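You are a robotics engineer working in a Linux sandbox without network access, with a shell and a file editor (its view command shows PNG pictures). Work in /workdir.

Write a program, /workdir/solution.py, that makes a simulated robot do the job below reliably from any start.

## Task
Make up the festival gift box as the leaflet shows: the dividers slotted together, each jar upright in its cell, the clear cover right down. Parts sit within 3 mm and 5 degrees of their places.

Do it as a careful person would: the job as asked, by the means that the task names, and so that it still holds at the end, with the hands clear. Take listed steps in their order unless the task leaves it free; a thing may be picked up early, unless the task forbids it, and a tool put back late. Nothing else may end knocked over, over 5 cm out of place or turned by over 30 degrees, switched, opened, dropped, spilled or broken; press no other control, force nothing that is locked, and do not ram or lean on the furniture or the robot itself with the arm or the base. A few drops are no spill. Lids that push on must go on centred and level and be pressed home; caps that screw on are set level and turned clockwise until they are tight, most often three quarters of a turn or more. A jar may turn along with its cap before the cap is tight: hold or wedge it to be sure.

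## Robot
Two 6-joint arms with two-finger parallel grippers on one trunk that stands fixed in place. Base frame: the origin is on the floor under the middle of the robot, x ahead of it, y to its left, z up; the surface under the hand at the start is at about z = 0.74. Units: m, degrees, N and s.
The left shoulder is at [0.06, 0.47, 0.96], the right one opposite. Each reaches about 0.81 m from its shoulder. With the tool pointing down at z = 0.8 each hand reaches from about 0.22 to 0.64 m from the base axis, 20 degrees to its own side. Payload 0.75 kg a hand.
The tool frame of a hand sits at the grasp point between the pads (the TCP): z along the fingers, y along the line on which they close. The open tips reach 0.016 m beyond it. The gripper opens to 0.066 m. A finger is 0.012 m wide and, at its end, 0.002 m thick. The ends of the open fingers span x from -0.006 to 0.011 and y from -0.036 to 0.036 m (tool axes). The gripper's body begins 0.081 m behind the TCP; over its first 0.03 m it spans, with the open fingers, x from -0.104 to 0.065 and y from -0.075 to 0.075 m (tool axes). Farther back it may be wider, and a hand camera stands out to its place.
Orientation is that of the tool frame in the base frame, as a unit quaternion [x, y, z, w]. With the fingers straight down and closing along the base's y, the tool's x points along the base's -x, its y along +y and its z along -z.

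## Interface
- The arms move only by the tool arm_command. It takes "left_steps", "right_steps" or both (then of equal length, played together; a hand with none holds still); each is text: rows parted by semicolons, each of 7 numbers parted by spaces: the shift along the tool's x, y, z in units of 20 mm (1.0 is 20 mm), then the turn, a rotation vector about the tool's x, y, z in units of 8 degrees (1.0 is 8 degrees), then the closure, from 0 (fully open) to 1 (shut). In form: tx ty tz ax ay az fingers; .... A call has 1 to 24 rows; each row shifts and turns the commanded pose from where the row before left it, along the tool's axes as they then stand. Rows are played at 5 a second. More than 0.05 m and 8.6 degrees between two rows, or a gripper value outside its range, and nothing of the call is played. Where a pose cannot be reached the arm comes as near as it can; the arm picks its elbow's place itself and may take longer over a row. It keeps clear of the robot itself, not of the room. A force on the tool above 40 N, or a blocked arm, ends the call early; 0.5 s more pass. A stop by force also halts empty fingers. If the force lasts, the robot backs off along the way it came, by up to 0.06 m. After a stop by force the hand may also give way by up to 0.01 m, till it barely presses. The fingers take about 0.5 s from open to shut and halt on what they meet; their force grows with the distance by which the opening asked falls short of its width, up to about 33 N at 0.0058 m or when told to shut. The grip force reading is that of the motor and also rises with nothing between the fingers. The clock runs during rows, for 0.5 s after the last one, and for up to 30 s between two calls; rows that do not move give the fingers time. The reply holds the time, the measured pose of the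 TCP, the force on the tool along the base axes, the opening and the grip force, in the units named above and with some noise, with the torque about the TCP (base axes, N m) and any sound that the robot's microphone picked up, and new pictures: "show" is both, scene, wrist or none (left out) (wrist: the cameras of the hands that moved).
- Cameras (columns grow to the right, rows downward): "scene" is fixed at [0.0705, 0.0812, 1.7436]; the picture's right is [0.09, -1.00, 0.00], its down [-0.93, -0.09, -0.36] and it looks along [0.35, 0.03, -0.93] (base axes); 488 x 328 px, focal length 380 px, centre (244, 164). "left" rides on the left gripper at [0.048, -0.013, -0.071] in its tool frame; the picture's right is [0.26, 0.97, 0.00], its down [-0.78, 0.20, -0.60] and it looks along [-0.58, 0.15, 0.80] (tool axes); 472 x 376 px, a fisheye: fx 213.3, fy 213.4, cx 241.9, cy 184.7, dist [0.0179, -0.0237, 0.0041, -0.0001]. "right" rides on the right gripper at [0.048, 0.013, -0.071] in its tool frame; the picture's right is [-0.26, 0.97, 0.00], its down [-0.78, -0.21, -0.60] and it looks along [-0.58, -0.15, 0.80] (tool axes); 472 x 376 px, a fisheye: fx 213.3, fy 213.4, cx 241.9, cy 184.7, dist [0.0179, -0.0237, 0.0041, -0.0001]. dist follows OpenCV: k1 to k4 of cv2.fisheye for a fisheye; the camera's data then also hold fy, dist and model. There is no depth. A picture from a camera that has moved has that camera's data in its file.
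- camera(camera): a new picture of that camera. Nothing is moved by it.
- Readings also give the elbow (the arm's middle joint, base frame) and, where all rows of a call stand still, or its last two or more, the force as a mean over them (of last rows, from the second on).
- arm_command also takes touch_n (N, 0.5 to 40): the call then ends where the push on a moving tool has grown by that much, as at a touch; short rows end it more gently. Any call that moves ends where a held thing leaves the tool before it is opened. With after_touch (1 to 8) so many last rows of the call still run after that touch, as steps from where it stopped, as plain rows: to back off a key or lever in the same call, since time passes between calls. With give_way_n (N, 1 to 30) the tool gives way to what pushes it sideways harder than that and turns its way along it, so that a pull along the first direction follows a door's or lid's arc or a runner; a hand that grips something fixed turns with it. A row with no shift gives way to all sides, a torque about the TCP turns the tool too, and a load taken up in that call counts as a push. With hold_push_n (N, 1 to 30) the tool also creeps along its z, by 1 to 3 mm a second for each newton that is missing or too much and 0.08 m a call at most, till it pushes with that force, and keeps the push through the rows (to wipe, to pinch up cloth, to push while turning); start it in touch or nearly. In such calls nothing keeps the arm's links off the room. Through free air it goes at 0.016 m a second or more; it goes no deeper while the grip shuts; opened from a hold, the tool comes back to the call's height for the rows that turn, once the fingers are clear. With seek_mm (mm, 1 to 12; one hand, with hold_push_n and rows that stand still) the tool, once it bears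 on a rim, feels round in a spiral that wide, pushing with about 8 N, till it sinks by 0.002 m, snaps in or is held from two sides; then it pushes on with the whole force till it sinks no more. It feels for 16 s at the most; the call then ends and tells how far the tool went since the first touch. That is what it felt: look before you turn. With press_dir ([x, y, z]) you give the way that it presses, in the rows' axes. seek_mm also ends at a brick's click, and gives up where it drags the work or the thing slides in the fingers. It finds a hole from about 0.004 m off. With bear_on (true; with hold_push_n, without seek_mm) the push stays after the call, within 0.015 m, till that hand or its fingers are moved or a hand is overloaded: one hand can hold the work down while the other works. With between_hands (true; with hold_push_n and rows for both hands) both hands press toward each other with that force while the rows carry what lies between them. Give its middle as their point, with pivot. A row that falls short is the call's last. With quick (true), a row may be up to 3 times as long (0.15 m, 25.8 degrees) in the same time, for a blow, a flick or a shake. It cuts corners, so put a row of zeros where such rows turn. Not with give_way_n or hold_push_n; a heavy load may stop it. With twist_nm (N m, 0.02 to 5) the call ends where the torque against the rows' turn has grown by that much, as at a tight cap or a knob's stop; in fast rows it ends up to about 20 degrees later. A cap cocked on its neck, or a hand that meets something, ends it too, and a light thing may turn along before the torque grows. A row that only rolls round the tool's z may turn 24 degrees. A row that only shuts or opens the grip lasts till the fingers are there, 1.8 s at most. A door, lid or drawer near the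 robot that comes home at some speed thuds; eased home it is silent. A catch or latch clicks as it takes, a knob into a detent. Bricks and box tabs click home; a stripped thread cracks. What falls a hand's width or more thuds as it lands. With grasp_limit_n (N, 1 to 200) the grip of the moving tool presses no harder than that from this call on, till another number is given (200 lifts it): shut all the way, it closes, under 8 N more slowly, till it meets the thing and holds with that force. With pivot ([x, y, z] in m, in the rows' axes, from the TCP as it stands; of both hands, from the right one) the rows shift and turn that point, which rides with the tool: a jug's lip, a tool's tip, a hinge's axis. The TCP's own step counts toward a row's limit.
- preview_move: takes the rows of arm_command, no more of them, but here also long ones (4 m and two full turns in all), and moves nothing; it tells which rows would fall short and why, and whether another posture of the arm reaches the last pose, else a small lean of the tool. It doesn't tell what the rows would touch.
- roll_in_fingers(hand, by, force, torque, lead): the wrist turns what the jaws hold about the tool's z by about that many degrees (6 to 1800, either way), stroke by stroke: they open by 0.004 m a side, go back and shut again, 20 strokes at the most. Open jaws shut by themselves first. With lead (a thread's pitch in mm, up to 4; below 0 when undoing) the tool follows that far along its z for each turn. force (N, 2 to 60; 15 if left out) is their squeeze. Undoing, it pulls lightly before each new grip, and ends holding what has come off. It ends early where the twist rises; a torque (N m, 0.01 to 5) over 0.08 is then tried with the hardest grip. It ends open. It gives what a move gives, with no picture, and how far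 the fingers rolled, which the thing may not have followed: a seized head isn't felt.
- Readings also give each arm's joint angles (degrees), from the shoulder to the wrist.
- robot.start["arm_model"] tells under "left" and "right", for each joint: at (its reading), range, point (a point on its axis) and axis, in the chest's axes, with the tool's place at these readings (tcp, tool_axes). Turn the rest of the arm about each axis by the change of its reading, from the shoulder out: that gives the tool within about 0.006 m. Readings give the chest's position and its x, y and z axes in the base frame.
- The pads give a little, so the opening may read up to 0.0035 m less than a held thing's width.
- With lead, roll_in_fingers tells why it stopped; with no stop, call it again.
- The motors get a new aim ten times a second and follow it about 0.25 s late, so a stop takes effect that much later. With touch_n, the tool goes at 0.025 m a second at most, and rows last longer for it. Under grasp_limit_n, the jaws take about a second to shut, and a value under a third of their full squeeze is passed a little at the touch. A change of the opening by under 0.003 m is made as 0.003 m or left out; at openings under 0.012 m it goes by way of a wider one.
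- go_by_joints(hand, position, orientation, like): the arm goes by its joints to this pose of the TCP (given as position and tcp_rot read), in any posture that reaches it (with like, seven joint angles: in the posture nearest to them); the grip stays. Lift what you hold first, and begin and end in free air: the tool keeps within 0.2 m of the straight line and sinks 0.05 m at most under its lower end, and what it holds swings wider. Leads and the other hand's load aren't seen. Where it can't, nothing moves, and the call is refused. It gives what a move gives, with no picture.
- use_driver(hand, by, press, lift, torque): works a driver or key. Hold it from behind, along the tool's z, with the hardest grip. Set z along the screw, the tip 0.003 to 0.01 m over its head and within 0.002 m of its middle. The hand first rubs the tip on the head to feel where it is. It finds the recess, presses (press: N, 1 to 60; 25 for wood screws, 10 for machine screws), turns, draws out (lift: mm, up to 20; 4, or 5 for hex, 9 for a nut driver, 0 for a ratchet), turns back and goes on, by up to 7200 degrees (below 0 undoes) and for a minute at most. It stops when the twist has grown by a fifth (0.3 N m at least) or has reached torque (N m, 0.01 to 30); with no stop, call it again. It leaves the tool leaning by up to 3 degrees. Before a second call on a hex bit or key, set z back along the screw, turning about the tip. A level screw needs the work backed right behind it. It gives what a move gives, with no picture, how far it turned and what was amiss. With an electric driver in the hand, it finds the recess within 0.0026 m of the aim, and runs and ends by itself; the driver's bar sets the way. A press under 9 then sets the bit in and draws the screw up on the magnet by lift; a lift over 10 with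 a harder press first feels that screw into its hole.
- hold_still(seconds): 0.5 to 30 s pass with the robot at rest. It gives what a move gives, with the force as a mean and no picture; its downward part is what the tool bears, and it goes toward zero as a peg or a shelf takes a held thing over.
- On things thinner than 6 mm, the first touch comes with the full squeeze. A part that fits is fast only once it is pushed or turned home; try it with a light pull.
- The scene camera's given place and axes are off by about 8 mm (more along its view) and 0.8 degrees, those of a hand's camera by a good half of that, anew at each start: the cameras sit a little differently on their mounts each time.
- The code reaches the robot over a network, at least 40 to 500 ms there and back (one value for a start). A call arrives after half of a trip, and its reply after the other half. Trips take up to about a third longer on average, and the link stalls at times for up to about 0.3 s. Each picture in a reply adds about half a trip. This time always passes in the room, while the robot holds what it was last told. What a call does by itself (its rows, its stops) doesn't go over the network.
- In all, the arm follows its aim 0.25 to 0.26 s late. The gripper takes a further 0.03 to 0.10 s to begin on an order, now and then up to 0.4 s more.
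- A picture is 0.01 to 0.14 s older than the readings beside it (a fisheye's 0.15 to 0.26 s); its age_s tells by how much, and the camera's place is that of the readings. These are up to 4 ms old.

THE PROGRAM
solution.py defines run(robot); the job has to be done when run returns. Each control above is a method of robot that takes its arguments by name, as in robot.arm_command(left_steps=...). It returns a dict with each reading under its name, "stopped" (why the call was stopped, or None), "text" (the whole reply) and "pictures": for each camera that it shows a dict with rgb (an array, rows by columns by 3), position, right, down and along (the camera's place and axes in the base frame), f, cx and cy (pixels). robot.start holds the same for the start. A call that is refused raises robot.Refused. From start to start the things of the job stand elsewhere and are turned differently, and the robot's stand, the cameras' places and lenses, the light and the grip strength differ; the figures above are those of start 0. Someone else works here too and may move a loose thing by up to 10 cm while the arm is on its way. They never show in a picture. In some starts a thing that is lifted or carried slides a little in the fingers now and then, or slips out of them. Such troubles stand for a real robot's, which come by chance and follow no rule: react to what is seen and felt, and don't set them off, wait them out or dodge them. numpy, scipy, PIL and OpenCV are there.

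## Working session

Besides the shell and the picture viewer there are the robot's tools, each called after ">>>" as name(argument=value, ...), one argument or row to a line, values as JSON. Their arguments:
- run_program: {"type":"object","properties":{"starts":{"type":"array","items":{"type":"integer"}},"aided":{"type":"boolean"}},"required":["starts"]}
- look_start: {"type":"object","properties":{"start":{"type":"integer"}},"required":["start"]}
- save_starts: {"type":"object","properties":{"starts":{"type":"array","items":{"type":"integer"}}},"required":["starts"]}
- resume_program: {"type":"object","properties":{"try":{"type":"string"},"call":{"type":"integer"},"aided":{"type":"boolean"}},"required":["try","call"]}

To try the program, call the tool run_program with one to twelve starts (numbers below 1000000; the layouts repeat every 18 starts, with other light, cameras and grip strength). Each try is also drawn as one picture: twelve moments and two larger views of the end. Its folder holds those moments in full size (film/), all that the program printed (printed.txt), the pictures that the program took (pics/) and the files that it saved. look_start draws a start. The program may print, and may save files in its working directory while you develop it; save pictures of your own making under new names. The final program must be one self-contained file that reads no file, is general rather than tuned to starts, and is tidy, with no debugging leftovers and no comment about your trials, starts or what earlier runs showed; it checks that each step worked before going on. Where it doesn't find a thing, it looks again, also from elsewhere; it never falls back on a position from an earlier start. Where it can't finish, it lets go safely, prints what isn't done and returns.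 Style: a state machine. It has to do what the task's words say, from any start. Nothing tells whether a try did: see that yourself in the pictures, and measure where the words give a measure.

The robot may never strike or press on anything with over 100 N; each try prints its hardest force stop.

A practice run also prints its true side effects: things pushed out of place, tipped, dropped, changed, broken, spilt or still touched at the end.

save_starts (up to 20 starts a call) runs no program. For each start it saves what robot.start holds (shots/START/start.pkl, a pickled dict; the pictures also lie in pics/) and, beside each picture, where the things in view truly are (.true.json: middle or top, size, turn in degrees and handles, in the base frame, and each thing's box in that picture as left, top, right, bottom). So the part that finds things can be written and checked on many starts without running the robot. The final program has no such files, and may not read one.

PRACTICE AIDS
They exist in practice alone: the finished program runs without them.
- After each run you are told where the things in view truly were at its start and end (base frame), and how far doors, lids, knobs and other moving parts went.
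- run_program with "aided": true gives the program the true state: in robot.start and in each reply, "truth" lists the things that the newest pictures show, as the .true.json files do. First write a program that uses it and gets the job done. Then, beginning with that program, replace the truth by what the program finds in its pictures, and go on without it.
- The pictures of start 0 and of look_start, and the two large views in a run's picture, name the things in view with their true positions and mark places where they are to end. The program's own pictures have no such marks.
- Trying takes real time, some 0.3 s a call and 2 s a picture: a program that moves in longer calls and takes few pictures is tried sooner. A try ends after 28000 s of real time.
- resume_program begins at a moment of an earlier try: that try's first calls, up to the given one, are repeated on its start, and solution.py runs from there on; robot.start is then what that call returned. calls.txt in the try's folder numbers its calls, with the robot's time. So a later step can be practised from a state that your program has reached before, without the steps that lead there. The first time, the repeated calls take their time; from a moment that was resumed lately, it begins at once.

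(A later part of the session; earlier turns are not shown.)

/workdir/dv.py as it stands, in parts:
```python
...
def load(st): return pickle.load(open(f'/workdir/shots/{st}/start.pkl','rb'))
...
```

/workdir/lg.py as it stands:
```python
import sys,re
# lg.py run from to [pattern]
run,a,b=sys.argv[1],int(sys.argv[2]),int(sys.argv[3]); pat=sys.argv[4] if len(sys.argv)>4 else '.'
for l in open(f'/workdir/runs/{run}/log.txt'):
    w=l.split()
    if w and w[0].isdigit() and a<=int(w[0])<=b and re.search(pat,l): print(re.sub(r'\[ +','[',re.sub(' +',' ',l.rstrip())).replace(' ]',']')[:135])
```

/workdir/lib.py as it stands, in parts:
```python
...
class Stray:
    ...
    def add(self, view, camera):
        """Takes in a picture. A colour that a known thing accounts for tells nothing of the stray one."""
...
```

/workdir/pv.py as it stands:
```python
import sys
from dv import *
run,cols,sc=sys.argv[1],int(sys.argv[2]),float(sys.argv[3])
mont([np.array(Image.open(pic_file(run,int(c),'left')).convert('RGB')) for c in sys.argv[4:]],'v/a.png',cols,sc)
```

View /workdir/runs/035_start1009/film.png

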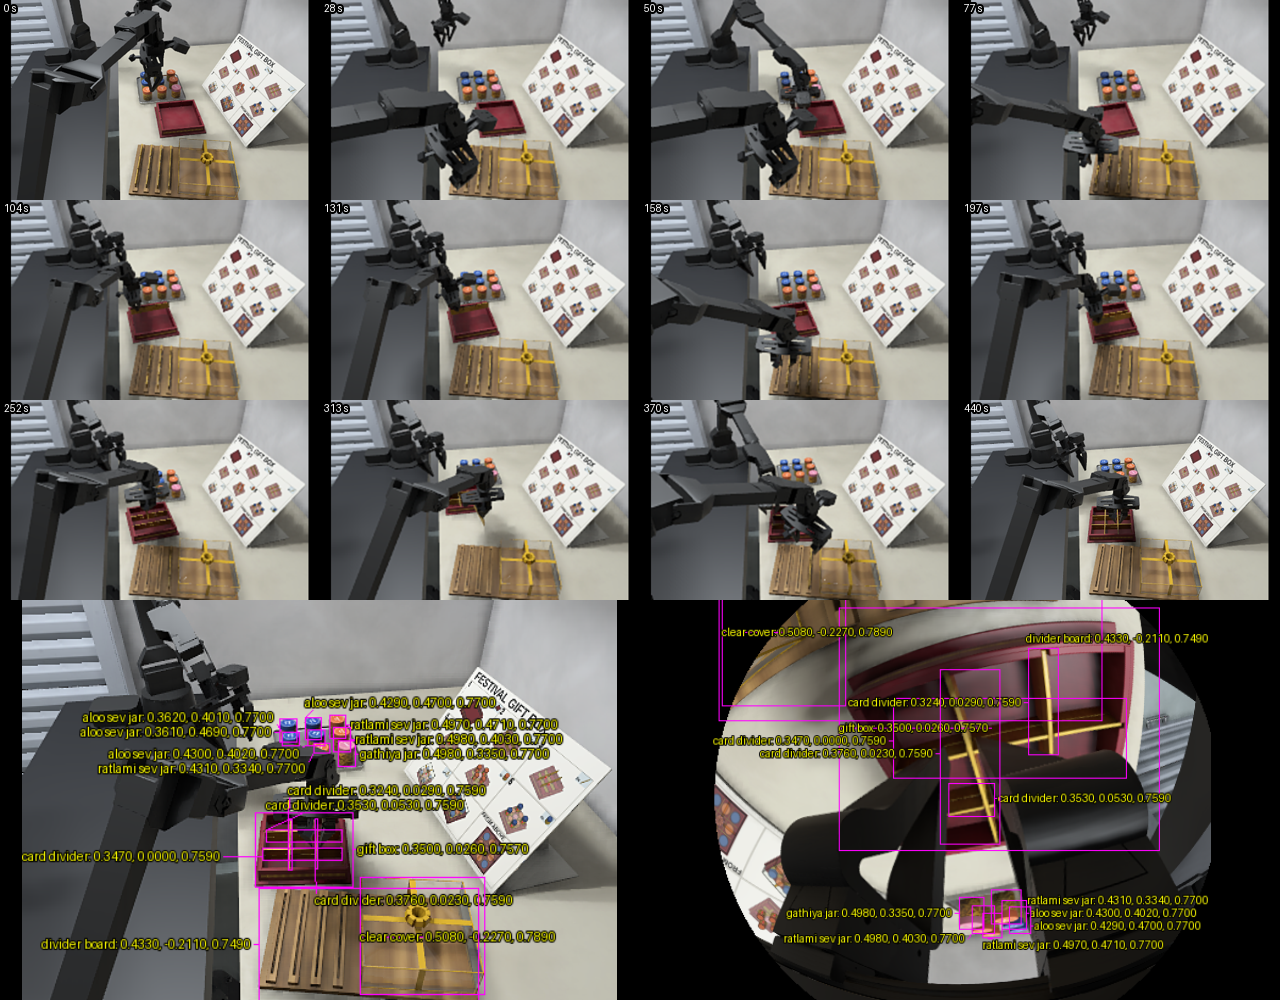

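```bash
cd /workdir && ls runs/035_start1009/film; python3 lg.py 035_start1009 212 236 | cut -c1-150; grep camera runs/035_start1009/calls.txt | awk '$1>=188 && $1<=224'; python3 pv.py 035_start1009 3 1.3 190 198 203 204 218 221
```

```text
00_0s.png
01_28s.png
02_50s.png
03_77s.png
04_104s.png
05_131s.png
06_158s.png
07_197s.png
08_252s.png
09_313s.png
10_370s.png
11_440s.png
212 334 move r C 24 [380.2 -246.3 789.2] err [1.16 0.94 8.71] [0.47 -0.2 -0.15] F [-9.7, -9.3, 15.4]
213 336 move r C 9 [380.3 -246.2 789.1] err [1.26 1.03 8.62] [0.6 -0.38 -0.16] F [-9.1, -8.3, 15.8]
214 338 move r C 9 [380.2 -246. 789.] err [1.14 1.25 8.51] [0.38 -0.27 -0.16] F [-11.1, -10.3, 14.2]
216 341 move r 45 [377.4 -241.4 832.6] err [-1.41 1.63 -1.2] [-0.11 0.1 -0.27] F [-1.1, -1.4, -2.1]
217 345 move r 88 [370.8 -228.1 918.7] err [-0.73 0.54 -0.47] [-0.02 -0.26 0.31] F [4.6, 4.6, 0.2]
218 345 measure r Packed: sh 0.57 sup 99 sur 0.5 [0.66 1.24 0.7 -0.01 -0.01 -0.12] [335.4 205.4 740.7 1.4]
218 345 measure r Solid:wood sh 0.77 sup 238 sur 2.4 [1.37 1.99 0.39 -0.19 0.5 0.12] [434.9 -205.4 740.4 -12.1]
218 345 see r Cover: sh 0.65 sup 119 sur 0.1 [-0.62 -1.54 0.48 -0.3 -0.44 0.6] [511.6 -221.4 750.5 -11.4]
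218 345 see r Cover: sh 0.26 sup 47 sur 0.3 [-0.6 -1.05 0.53 -1.6 -0.06 -0.05] [474.2 -228.4 785.5 -12.]
218 345 state pull_box
218 345 goal [351.3 28. 740. -6.] 10.0 41.0
219 350 move l 85 [252.9 196.3 849.2] err [-0.25 -3.16 3.07] [-0.74 0.35 -0.1] F [1.6, -1.7, -0.5]
220 350 measure l Packed: sh 0.78 sup 336 sur 2.0 [-1.12 -1.93 0.4 0.26 0.1 -0.07] [334. 202.6 740.4 1.4]
221 352 move l 45 [252.6 198.1 803.3] err [0.14 0.64 -1.19] [0.05 -0.37 0.25] F [0.6, -0.4, 0.1]
222 352 measure l Packed: sh 0.74 sup 256 sur 0.9 [-0.33 -0.37 0.13 0.36 0.12 -0.03] [334.2 202.6 740.1 1.5]
223 354 move l 27 [252.8 199.8 774.6] err [0.32 2.63 -1.82] [0.15 0.19 0.03] F [-1.3, 0.8, -1.0]
224 356 move l 3 [251.7 199.3 775.5] err [-0.77 2.1 -0.95] [0.38 0.45 0.02] F [-1.0, 0.2, -2.1]
225 358 move l 2 [253. 198. 775.5] err [0.5 0.85 -0.94] [0.08 0.1 0.03] F [0.4, -1.5, -0.4]
226 358 measure l Packed: sh 0.72 sup 203 sur 0.6 [-0.29 0.15 0.07 0.3 0.13 -0.02] [334.2 202.8 740.1 1.5]
227 359 grip 7.6
229 366 move l C 164 [269.4 37.9 775.9] err [-0.12 3.22 -0.63] [0.63 0.06 0.34] F [-1.0, 3.6, -1.8]
231 370 move l 40 [268.8 40.1 814.7] err [-0.77 1.69 -1.01] [0.14 0.02 -0.05] F [0.3, -0.4, -1.0]
232 373 move r 171 [268.8 -353.7 976.2] err [-1.2 -1.2 -3.83] [-0.23 0.49 -0.19] F [1.8, 0.7, 0.0]
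233 377 move l 108 [350.9 57.6 880.8] err [-0.76 1.09 -1.13] [0.39 0.38 -0.15] F [-2.5, 3.3, -2.8]
234 377 measure l Packed: sh 0.78 sup 354 sur 0.3 [-0.51 0.46 0.35 0.18 0.07 0.59] [351. 33.3 740.3 -5.1]
234 377 state pull_box
234 377 goal [351.3 44. 740. 6.] 5.0 9.0
234 377 state next_part
234 377 state fetch_divider
234 377 divider right 3.0
235 383 move l 322 [271.6 350.1 978.2] err [1.59 -2.41 -1.77] [-0.41 0.3 -0.04] F [2.8, -2.2, 0.0]
236 387 move r 199 [383.3 -243.2 855.9] err [2.76 3.18 4.66] [0.43 -0.36 0.33] F [-0.5, -0.4, -0.7]
190 291.0 s camera
192 296.4 s camera
194 298.4 s camera
198 304.0 s camera
203 314.5 s camera
204 314.6 s camera
218 344.6 s camera
220 349.9 s camera
222 351.9 s cameraTraceback (most recent call last):
  File "/workdir/pv.py", line 4, in <module>
    mont([np.array(Image.open(pic_file(run,int(c),'left')).convert('RGB')) for c in sys.argv[4:]],'v/a.png',cols,sc)
                              ~~~~~~~~^^^^^^^^^^^^^^^^^^^
  File "/workdir/dv.py", line 38, in pic_file
    return files[calls.index(call)]
                 ~~~~~~~~~~~^^^^^^
ValueError: 221 is not in list
```

```bash
cd /workdir && python3 pv.py 035_start1009 3 1.3 190 198 203 204 218 220
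```

```text
(no output)
```

View /workdir/v/a.png

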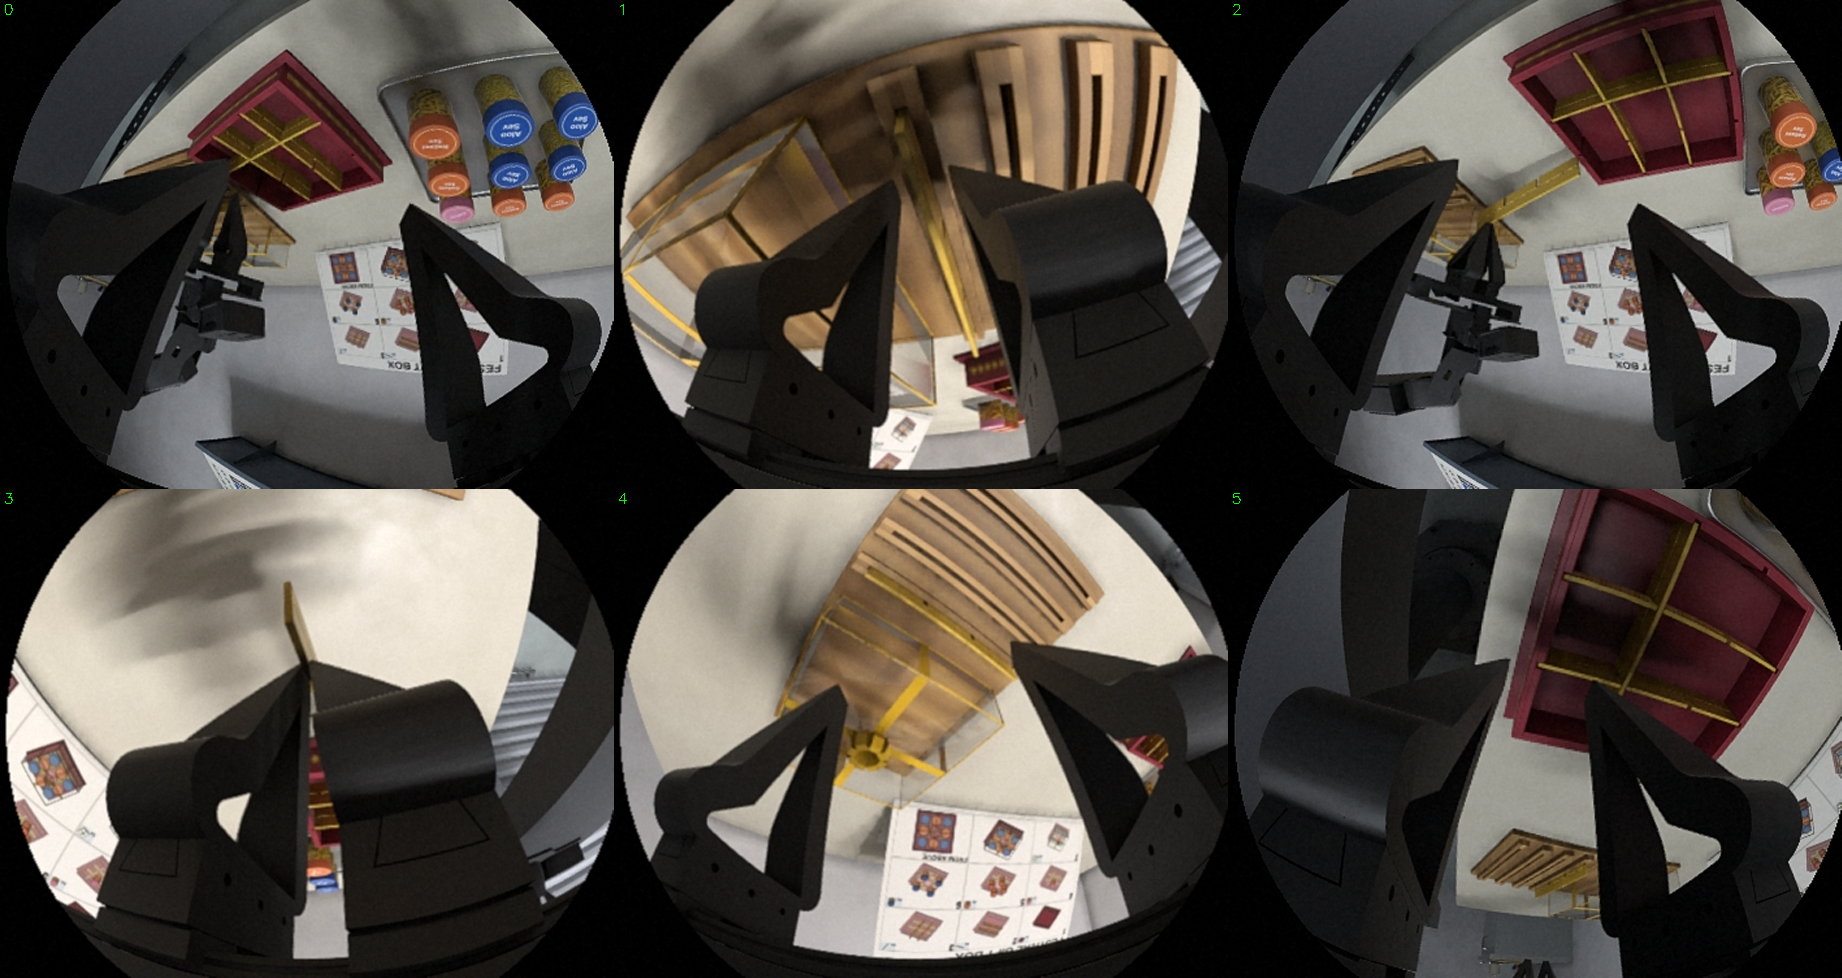

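```bash
cd /workdir && cat runs/034_start1009/printed.txt; python3 - <<'E'
import json
print([t['name'] for t in json.load(open('/workdir/shots/0/pics/000_scene.true.json'))['things']])
E
cat > sl.py <<'E'
import glob,re,sys
import numpy as np
n=0;runs=set()
for f in sorted(glob.glob('runs/0*/log.txt')):
    r=f.split('/')[1]
    if int(r[:3])<int(sys.argv[1]): continue
    state=None;prev=None;first=False
    for l in open(f):
        w=l.split()
        if len(w)<3: continue
        if w[2]=='state':
            if w[3]=='seat_divider' and state in('fetch_divider',): n+=1; runs.add(r); prev=None
            state=w[3]
        if state=='seat_divider':
            if w[2]=='UNSEEN': print(r,w[0],'UNSEEN')
            if w[2]=='TROUBLE' and 'groove' not in l and 'rim' not in l: print(r,w[0],' '.join(w[3:12]))
            if w[2]=='see' and 'card' in l:
                m=re.findall(r'\[([^\]]*)\]',l); six=np.array(m[0].split(),float); sh=float(w[w.index('sh')+1])
                if sh>0.27 and (abs(six[4])>2.5 or abs(six[2])>5): print(r,w[0],'slip',sh,six)
print(n,len(runs))
E
python3 sl.py 20 | head -70
```

```text
Setback: the divider has slid out of its groove
The gift box is made up.
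['gift box', 'card divider', 'card divider', 'card divider', 'card divider', 'aloo sev jar', 'ratlami sev jar', 'aloo sev jar', 'ratlami sev jar', 'gathiya jar', 'ratlami sev jar', 'aloo sev jar', 'ratlami sev jar', 'aloo sev jar', 'clear cover', 'divider board']
020_start14 88 slip 0.4 [-3.32 -0.54 -6.15 -0.06  6.41 -0.39]
020_start6 173 slip 0.42 [-1.37 -0.24  5.88 -0.14 -0.68 -0.03]
020_start6 179 slip 0.51 [-0.11  0.06 -5.21  0.06 -0.48 -0.07]
020_start6 194 slip 0.5 [ -1.61  -0.3  -10.66  -1.05   3.77   0.23]
021_start15 43 slip 0.6 [-0.47  0.1  -7.87  0.04  1.89 -0.01]
021_start15 87 slip 0.72 [-2.34 -0.21 -2.33 -0.08  2.68 -0.09]
021_start6 44 slip 0.63 [-1.96 -0.14 -3.18 -0.14  2.76 -0.03]
022_start200 188 UNSEEN
022_start204 129 UNSEEN
022_start204 132 UNSEEN
022_start204 138 slip 0.54 [ -1.28  -0.2  -16.98  -0.93   7.06   0.09]
022_start208 124 slip 0.46 [-1.43  0.04 -3.59 -0.13  2.84  0.11]
027_start11 86 UNSEEN
027_start11 189 slip 0.39 [-1.66 -0.34 -2.68 -0.38  3.16 -0.06]
027_start11 220 UNSEEN
027_start11 223 UNSEEN
027_start12 202 UNSEEN
027_start12 205 UNSEEN
027_start14 45 slip 0.59 [-1.26 -0.12 -4.   -0.09  3.46 -0.05]
027_start204 43 slip 0.65 [-2.08 -0.18 -3.95 -0.14  3.62 -0.05]
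027_start7 85 slip 0.32 [-2.18 -0.02 -3.39 -0.03  3.36  0.01]
027_start7 85 slip 0.34 [-2.76 -0.3  -3.42 -0.03  4.01 -0.19]
027_start9 112 UNSEEN
027_start9 116 UNSEEN
027_start9 121 slip 0.68 [ -6.99   0.75 -17.88   1.21  13.33   0.04]
028_start10 287 slip 0.37 [ 0.92 -0.18  6.07 -0.1  -2.03 -0.07]
028_start10 287 slip 0.52 [ 8.62 -0.47  6.44 -0.44 -1.9  -0.28]
028_start11 203 UNSEEN
028_start11 206 UNSEEN
028_start12 214 UNSEEN
028_start14 87 the right arm was stopped: stopped in row 6
028_start5 125 slip 0.41 [-2.11  0.11 -4.56 -0.11  3.    0.13]
028_start7 167 UNSEEN
030_start212 42 test drop
030_start213 41 test drop
030_start214 44 test drop
030_start214 50 slip 0.65 [ -3.37  -0.11 -17.38   0.23   6.46  -0.3 ]
030_start214 94 test drop
030_start214 99 slip 0.37 [-2.37  0.   -5.61  0.01  3.21 -0.01]
030_start214 99 slip 0.37 [-3.12 -0.11 -5.73 -0.01  3.55 -0.09]
030_start214 141 test drop
030_start214 185 test drop
030_start215 41 test drop
030_start216 41 test drop
030_start217 42 test drop
030_start217 47 slip 0.63 [-0.46  0.44 -9.13  0.13  3.48  0.23]
030_start217 92 test drop
030_start217 96 slip 0.3 [-1.62  0.03 -5.69  0.05  1.85 -0.02]
030_start217 96 slip 0.36 [-1.29 -0.17 -6.87 -0.09  0.72 -0.15]
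030_start217 134 test drop
031_start212 42 test drop
031_start212 118 test drop
031_start212 189 test drop
031_start212 257 test drop
031_start213 48 test drop
031_start218 44 test drop
031_start218 207 test drop
031_start218 285 test drop
031_start218 353 test drop
031_start219 43 test drop
031_start219 114 test drop
032_start220 179 slip 0.31 [ 1.07 -0.17  4.08 -0.08 -3.59 -0.14]
032_start221 161 slip 0.36 [ -3.8   -0.07 -13.29  -0.52   6.77   0.15]
032_start227 240 UNSEEN
032_start229 190 UNSEEN
032_start231 222 UNSEEN
033_start233 168 slip 0.53 [-1.33  0.01 -5.36 -0.08  3.94  0.04]
033_start239 88 the right arm was stopped: stopped in row 6
035_start1003 158 UNSEEN
035_start1009 148 slip 0.44 [-1.   -0.01 -3.18 -0.12  3.15  0.08]
```

View /workdir/runs/034_start1009/film.png

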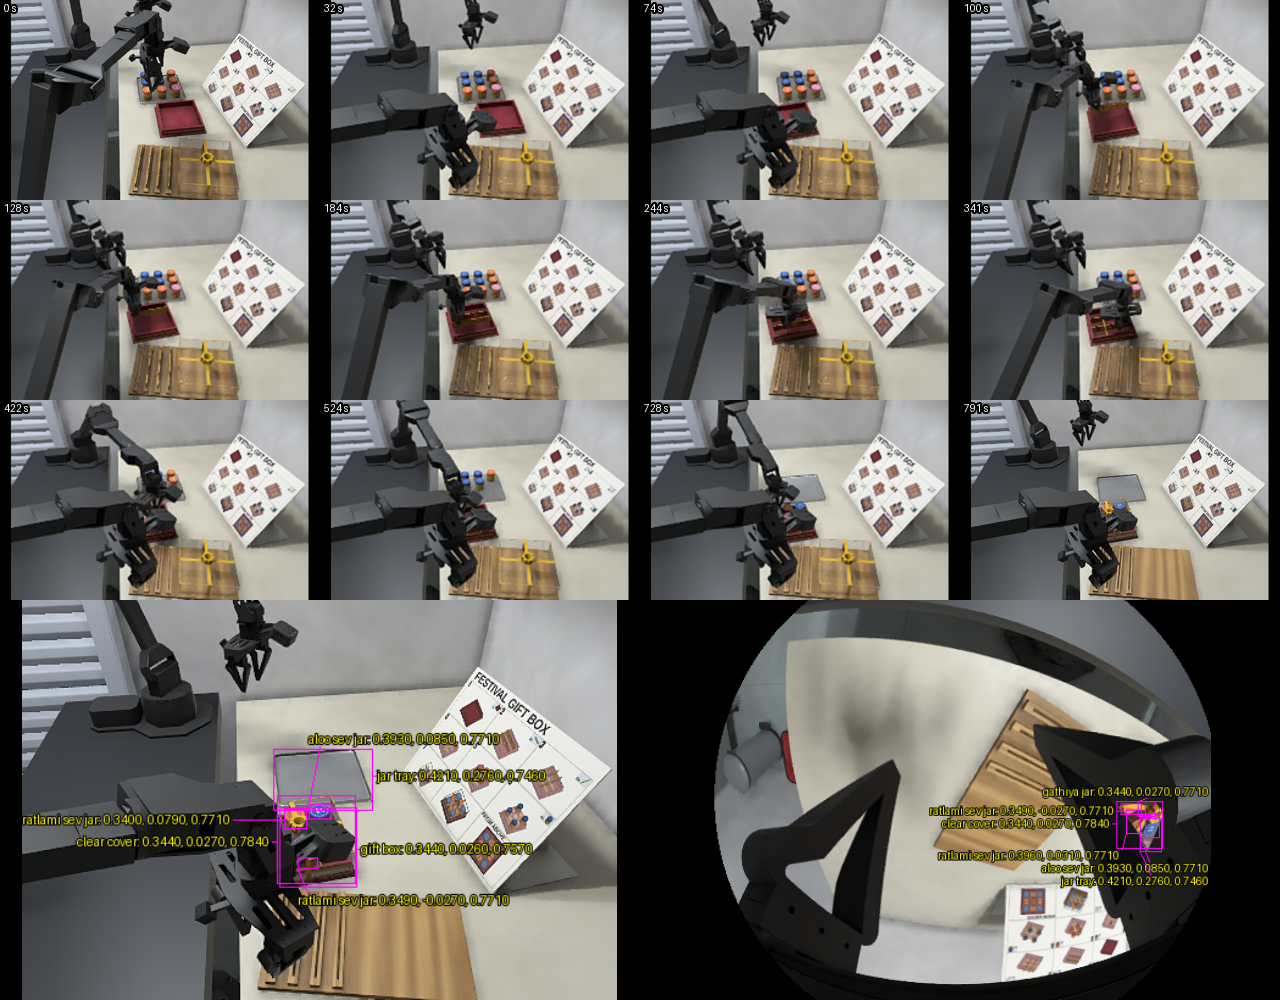

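```bash
cd /workdir && python3 lg.py 028_start14 82 100 'move|STOP|TROUBLE|state|grip|offset|DROP' | cut -c1-170; echo; python3 lg.py 033_start239 82 100 'move|STOP|TROUBLE|state|grip|offset|DROP'| cut -c1-170; grep -h STOP runs/028_start14/log.txt runs/033_start239/log.txt | cut -c1-420; grep camera runs/028_start14/calls.txt | awk '$1>=84 && $1<=100 {printf "%s ",$1}'; echo;  grep camera runs/033_start239/calls.txt | awk '$1>=84 && $1<=100 {printf "%s ",$1}'
```

```text
82 160 move r 26 [305.9 -285.8 782.3] err [0.02 1.7 1.23] [0.16 0.22 0.29] F [2.3, 1.9, -0.8]
83 161 move r 2 [305.7 -287. 781.6] err [-0.18 0.51 0.54] [0. 0.22 0.13] F [-2.2, -0.2, 0.2]
85 163 grip 2.0
86 165 move r C 22 [305.8 -287.6 801.2] err [-0.3 -0.78 -2.54] [-0.27 -0.07 -0.07] F [1.7, 0.2, -2.1]
86 165 state seat_divider
87 167 STOP stopped in row 6 (right hand): the held thing left the tool; the commanded pose is now the measured one t: 167.2 | left_pos
87 167 TROUBLE the right arm was stopped: stopped in row 6 (right hand): the held thing left the tool; the commanded pose is now the me
87 167 state recover
89 170 move r C 5 [308.2 -293.5 871.9] err [2.29 -1.24 -3.15] [-0.73 -0.28 -0.44] F [1.9, 2.0, -0.1]
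90 174 move r 59 [285.5 -323.1 912.6] err [-0.14 -1.88 -6.37] [-1.01 0.1 -0.42] F [0.7, -0.5, -3.3]
91 174 DROPPED
92 179 move r 25 [311.8 -325.6 924.] err [2.18 0.87 5.11] [0.38 -0.7 -0.06] F [2.2, 0.0, -0.1]
94 186 move r 48 [270.2 -302.3 918.6] err [-0.4 -0.66 -0.37] [-0.11 0.11 0.19] F [2.7, 4.1, 1.6]
95 186 state pull_box
95 186 state next_part
95 186 state fetch_divider
97 194 move r 98 [341.1 -286. 854.] err [0.99 0.67 2.72] [0.1 -0.18 -0.11] F [3.0, 1.0, 0.7]
98 194 TROUBLE a thing is not where it was
98 194 state recover
100 198 move r C 21 [338.4 -285.4 870.8] err [-1.93 -0.22 -4.15] [-0.16 0.21 -0.22] F [3.3, 1.7, -1.2]

82 156 move r 44 [359.7 -254.3 809.] err [-0.29 -0.9 -0.14] [0.09 -0.04 0.04] F [-3.0, -1.5, 0.1]
84 159 move r 28 [359.5 -253.3 780.9] err [-0.39 1.2 -0.41] [-0.03 0.18 -0.02] F [-3.4, -2.2, -0.2]
86 160 grip 2.0
87 162 move r C 22 [358.2 -253.4 798.] err [-1.49 -0.54 -4.75] [-0.46 0.39 -0.25] F [0.3, 0.1, -2.1]
87 162 state seat_divider
88 165 STOP stopped in row 6 (right hand): the held thing left the tool; the commanded pose is now the measured one t: 164.7 | left_pos
88 165 TROUBLE the right arm was stopped: stopped in row 6 (right hand): the held thing left the tool; the commanded pose is now the me
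88 165 state recover
90 168 move r C 8 [357.5 -260.4 868.6] err [-0.29 -3.2 -6.35] [-1.13 0.38 -0.04] F [0.9, 0.3, -1.4]
91 172 move r 60 [338.2 -287.7 912.6] err [1.6 -1.69 -6.38] [-1.21 0.19 -0.02] F [3.3, 2.9, -1.2]
92 172 DROPPED
93 176 move r 24 [359.4 -293.5 923.] err [-1.54 -1.76 3.96] [0.43 -0.21 -0.09] F [-2.8, -1.9, -1.9]
95 184 move r 47 [322.2 -263.9 919.3] err [0.64 2.05 0.29] [-0.14 -0.41 -0.21] F [-1.7, -1.6, -1.3]
96 184 state find_divider
98 191 move r 89 [355.2 -341.3 891.] err [-0.99 -0.64 0.62] [0.5 -0.18 0.21] F [-1.0, -1.2, -0.4]
87 167 STOP stopped in row 6 (right hand): the held thing left the tool; the commanded pose is now the measured one t: 167.2 | left_position: [0.2191, 0.1971, 0.9253] | left_tcp_rot: [0.424, 0.863, -0.084, 0.263] | left_ft_force: [0.3, 0.0, 0.4] | left_moment: [0.01, 0.03, 0.04] | left_gripper_width: 0.0655 | left_gripper_force: 0.1 | left_joint angles: [67.6, -17.2, 0.0, 141.6, -26.9, 28.4, 36.0] | left_elbow: [0.04
88 165 STOP stopped in row 6 (right hand): the held thing left the tool; the commanded pose is now the measured one t: 164.7 | left_position: [0.2737, 0.1711, 0.9326] | left_tcp_rot: [0.343, 0.893, -0.105, 0.273] | left_ft_force: [-0.2, 0.7, 0.1] | left_moment: [0.02, 0.04, -0.01] | left_gripper_width: 0.0657 | left_gripper_force: 0.0 | left_joint angles: [59.8, -9.2, 0.0, 133.2, -23.7, 25.3, 36.5] | left_elbow: [0.0
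84 91 93 95 98 
85 92 94 96 99 
```

```bash
cd /workdir && cat src/35_stray.py test_ddrop2.py only_div.py test_putback.py; cat build.py; cat chk.py | head -50
```

```text
# ---------------------------------------------------------------- finding what has fallen

class Stray:
    """Finds a thing that stands or lies anyhow, by laying its coloured skin over pictures from several sides.

    The skin is made of patches: points, normals as long as their share of the area, and the number of a colour.
    `things` are the solids that are known to be on the table, with their poses."""

    def __init__(self, patches, things):
        self.points = np.vstack([points for points, _, _ in patches]) * MM
        self.normals = np.vstack([normals + 0 * points for points, normals, _ in patches])
        self.colours = np.concatenate([np.full(len(points), colour) for points, _, colour in patches])
        self.things, self.pictures = things, []

    def masks(self, view):
        """For each colour its mask, its weight and the paints that look like it."""
        raise NotImplementedError

    def guesses(self):
        """Rough poses with their covariances."""
        raise NotImplementedError

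    def add(self, view, camera):
        """Takes in a picture. A colour that a known thing accounts for tells nothing of the stray one."""
        rays = view.rays(view.grid()[::2, ::2])
        depth, paints = np.full(rays.shape[:2], 9.0), np.full(rays.shape[:2], "", "U6")
        for solid, place in self.things:
            t = inv(place) @ camera
            distance, block, _ = solid.cast(t[:3, 3], rays.reshape(-1, 3) @ t[:3, :3].T)
            nearer = distance.reshape(depth.shape) < depth
            depth[nearer], paints[nearer] = distance[nearer.ravel()], solid.paints[block[nearer.ravel()]]

        def grown(image):
            return cv2.dilate(image.astype(np.float32).repeat(2, 0).repeat(2, 1), disc(2))

        masks = self.masks(view)
        pros = np.dstack([weight * mask * (1 - grown(np.isin(paints, alike))) for mask, weight, alike in masks])
        cons = np.dstack([(1 - mask) * view.open for mask, _, _ in masks])
        self.pictures.append((view, camera, pros, cons, -grown(-depth)))

    def votes(self, height):
        """The signs of the thing on the level plane that many mm over the table."""
        return np.mean([plan(view, camera, pros.sum(-1), height)[0] for view, camera, pros, _, _ in self.pictures], 0)

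    def rate(self, origins, rotations):
        """For each pose how much of the thing's colours it covers, and how well it suits the pictures (1 at best)."""
        turns, each = rotations.transpose(0, 2, 1), np.arange(len(self.points))
        points, normals = origins[:, None] + self.points @ turns, self.normals @ turns
        gain, loss, size = 0, 0, 1e-6
        for view, camera, pros, cons, depth in self.pictures:
            rays, pixels = camera[:3, 3] - points, view.pixels(apply(inv(camera), points))
            distance = np.linalg.norm(rays, axis=-1)
            areas = np.maximum((rays * normals).sum(-1), 0) / distance ** 3
            exposed = areas * (distance < view.sample(depth, pixels) + 2 * MM)
            gain += (exposed * view.sample(pros, pixels)[:, each, self.colours]).sum(1)
            loss += (exposed * view.sample(cons, pixels)[:, each, self.colours]).sum(1)
            size += areas.sum(1)
        sunk = ramp(TABLE_Z - points[..., 2].min(1), 2 * MM, 30 * MM)
        return gain - loss - sunk * size, (gain - loss) / np.maximum(gain + loss, 0.2 * size)

    def refine(self, place, covariance):
        """Score, rating and pose of the best guess round a place, by the cross-entropy method."""
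        random, mean = np.random.RandomState(0), np.zeros(6)
        for _ in range(10):
            guesses = random.multivariate_normal(mean, covariance, 100)
            rotations = place[:3, :3] @ Rotation.from_rotvec(guesses[:, 3:]).as_matrix()
            scores, ratings = self.rate(apply(place, guesses[:, :3]), rotations)
            best = np.argsort(-scores)[:14]
            mean, covariance = guesses[best].mean(0), 0.3 * covariance + np.cov(guesses[best].T)
        return scores[best].mean(), ratings[best].mean(), place @ to_pose(mean)

    def search(self, views):
        """The rating and the pose of the best find in these pictures."""
        for view in views:
            self.add(view, camera_of(view))
        place = max((self.refine(*guess) for guess in self.guesses()), key=lambda find: find[0])[2]
        _, rating, place = self.refine(place, spread(3, 3, 3, 8, 3, 3))
        note("fallen", getattr(self, "paint", "gold"), rating, place[:3, 3] / MM, place[:3, 2])
        return rating, place


class StrayJar(Stray):
    """Its pose has the origin in its middle and z towards the lid."""

    SURE = 0.6

    def __init__(self, paint, things):
        outward, end = CIRCLE[::2], JAR_HEIGHT / 2
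        patches = [(outward * JAR_RADIUS + UP * height, outward, int(height < end - LID_HEIGHT))
                   for height in np.arange(2 - end, end, 4)]
        patches += [(outward * radius + UP * side * end, UP * side * radius / JAR_RADIUS, int(side < 0))
                    for radius in (4, 8, 12, 16, 20) for side in (1, -1)]
        super().__init__(patches, things)
        self.paint = paint

    def masks(self, view):
        lid, body = (cv2.morphologyEx(view.mask(paint), cv2.MORPH_CLOSE, disc(2)) for paint in (self.paint, "card"))
        lid = cv2.morphologyEx(np.maximum(lid, binary_fill_holes(lid > 0.5)), cv2.MORPH_OPEN, disc(1))
        return (lid, 1.0, [self.paint]), (body * (1 - lid), 0.5, ["card", "gold", "wood", "orange"])

    def guesses(self):
        heights = np.arange(20, 100, 10)
        votes = np.array([cv2.GaussianBlur(self.votes(height), (0, 0), 5) for height in heights])
        for _ in range(3):
            k, i, j = np.unravel_index(votes.argmax(), votes.shape)
            votes[:, max(i - 14, 0):i + 14, max(j - 14, 0):j + 14] = 0
            for turn in [(0, 0, 0), (2, 0, 0), (1, 0, 0), (-1, 0, 0), (0, 1, 0), (0, -1, 0)]:
                yield (pose((PLAN_X[i], PLAN_Y[j], TABLE_Z + heights[k] * MM), rot(np.array(turn) * 90 * DEG)),
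                       spread(10, 10, 10, 28, 28, 0))


class StrayDivider(Stray):
    """Its pose has the origin in its middle."""

    SURE = 0.45

    def __init__(self, things):
        along, up = np.linspace(-0.497, 0.497, 240), np.arange(240) * 0.618 % 1 - 0.5
        faces = np.c_[along * LENGTH, 0 * along, up * HEIGHT]
        edges = faces[::6] * [1, 0, 0]
        patches = [(faces + np.array([0, side, 0]) * THICKNESS / 2, np.array([0, side, 0]), 0) for side in (1, -1)]
        patches += [(edges + UP * side * HEIGHT / 2, UP * side * 6 * THICKNESS / HEIGHT, 0) for side in (1, -1)]
        super().__init__(patches, things)

    def masks(self, view):
        return [(view.mask("gold"), 1.0, ["card", "gold"])] * 2

    def guesses(self):
        def shape(x, y):
            return (np.abs(x) < LENGTH / 2) * (1.0 * (np.abs(y) < 8) - 1.0 * (np.abs(np.abs(y) - 28) < 6))

        for height in (10, 22, 34, 46):
            place = raised(search(self.votes(height), shape, 90, np.arange(0, 180, 4) * DEG)[1], height)
            for roll in (0, 50, 90, 130):
                yield place @ pose(rotation=rot([roll * DEG, 0, 0])), spread(10, 5, 5, 18, 3, 3)
DONE = set()
_seatd = Job.seat_divider
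def seat_divider(s):
    load = s.load; arm = load.arm; n = load.number
    if n in DONE: return _seatd(s)
    DONE.add(n)
    rng = np.random.RandomState(int(abs(s.start['left_ft_force'][0] * 1000 + s.box[0, 3] * 1e5)) + n)
    place = arm.tool() @ load.held
    t = pose(place[:3, 0] * rng.uniform(-0.02, 0.02) + UP * (rng.uniform(-0.012, 0.0) if n < 3 else rng.uniform(0, 0.04))) @ arm.tool()
    arm.move(arm.within_reach(t)); arm.grip(8); s.arms[0].robot.hold_still(seconds=1.0)
    v = arm.view()
    note('DDROP', n, [(t['centre'], t['yaw'], t['tilt']) for t in v.truth if 'card' in t['name']])
    arm.rise(20); arm.grip(0); raise Trouble('test drop')
Job.seat_divider = seat_divider
Job.fetch_jar = lambda s: s.finish
Job.fetch_jar = lambda s: None
Job.undone = lambda s: [] if len(s.seated) == 4 else ["dividers"]
DONE = set()
def wrap_state(name, count):
    old = getattr(Job, name)
    def state(s):
        key = (name, s.load.number)
        if key not in DONE and (s.load.number in count):
            DONE.add(key); s.hover(pose(UP * 75 * MM), 5); note('PUTBACK', name); return s.put_back
        return old(s)
    state.__name__ = name; setattr(Job, name, state)
wrap_state('seat_divider', (0, 1, 2, 3)); wrap_state('seat_jar', (0,)); wrap_state('seat_cover', (None,))
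_seat = Job.seat_jar
def seat_jar(s):
    if s.load.number in (2, 4, 6, 8) and ('drop', s.load.number) not in DONE:
        DONE.add(('drop', s.load.number)); arm = s.load.arm
        arm.rise(50); arm.grip(60); note('TESTDROP'); raise Trouble('test drop')
    return _seat(s)
Job.seat_jar = seat_jar
import ast,glob,sys
def source(): return ''.join(open(f).read() for f in sorted(glob.glob('/workdir/src/*.py')))
def stripped(s):
    drop=set()
    for n in ast.walk(ast.parse(s)):
        if isinstance(n,ast.Expr) and isinstance(n.value,ast.Call) and getattr(n.value.func,'id','')=='note':
            drop|=set(range(n.lineno,n.end_lineno+1))
    return ''.join(l for k,l in enumerate(s.splitlines(True),1) if k not in drop)
if __name__=='__main__':
    s=source(); open('/workdir/lib.py','w').write(s); open('/workdir/final.py','w').write(stripped(s))
    if sys.argv[1:]==['final']: open('/workdir/solution.py','w').write(stripped(s))
    elif len(sys.argv)>1:
        for f in sys.argv[1:]: s+='\n\n'+open(f).read()
        open('/workdir/solution.py','w').write(s)
import sys,glob,os
from dv import *
def offsets(box,yaw,divs,jars,cover):
    """mm; divs (x,y,z,yaw), jars (paint,x,y,z), cover (x,y,z,yaw)"""
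    B=inv(flat(box[0],box[1],0,wrap(yaw,90)*DEG)); out=[]
    seats=np.array([(0,GROOVE_AT),(0,-GROOVE_AT),(GROOVE_AT,0),(-GROOVE_AT,0)]); used=set(); d=[]
    for x,y,z,a in divs:
        e=np.linalg.norm(apply(B,(x,y,0))[:2]-seats,axis=1); used.add(e.argmin()); d.append(np.hypot(e.min(),z-759))
    j=[]; cells=set()
    for p,x,y,z in jars:
        q=apply(B,(x,y,0))[:2]; c=np.round(q/(2*GROOVE_AT)); cells.add(tuple(c))
        j.append(np.hypot(np.linalg.norm(q-c*2*GROOVE_AT),z-771) if 'gra'[int(np.abs(c).sum())]==p else 99)
    c=np.linalg.norm(np.array(cover[:3])-[box[0],box[1],784])
    ang=max(abs(wrap(a-yaw,90)) for a in [v[3] for v in divs]+[cover[3]])
    return 'div %d max %.1f | jars %d max %.1f mean %.1f | cover %.1f | angle %.0f'%(len(used),max(d),len(cells),max(j),np.mean(j),c,ang)
if __name__=='__main__':
  for run in sorted(glob.glob(f'runs/{sys.argv[1]}_*')):
    T=rec(os.path.basename(run))[-1]['truth']; g=lambda n:[t for t in T if n in t['name'] and 'tray' not in t['name'] and 'board' not in t['name']]
    m=lambda t:np.array(t['centre'])*1000
    try: print(run,offsets(m(g('gift')[0]),g('gift')[0]['yaw'],[(*m(t),t['yaw']) for t in g('card')],[(t['name'][0],*m(t)) for t in g('jar')],(*m(g('cover')[0]),g('cover')[0]['yaw'])),'tilt',max(min(t['tilt'],180-t['tilt']) for t in T))
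    except Exception as e: print(run,'?',e)
```

```bash
cd /workdir && python3 pv.py 033_start239 3 1.3 92 94 96 99 && cp v/a.png v/b.png && python3 pv.py 028_start14 3 1.3 91 93 95 && python3 - <<'E'
from PIL import Image
a,b=Image.open('/workdir/v/b.png'),Image.open('/workdir/v/a.png')
o=Image.new('RGB',(a.width,a.height+b.height)); o.paste(a,(0,0)); o.paste(b,(0,a.height)); o.save('/workdir/v/a.png')
E
```

```text
(no output)
```

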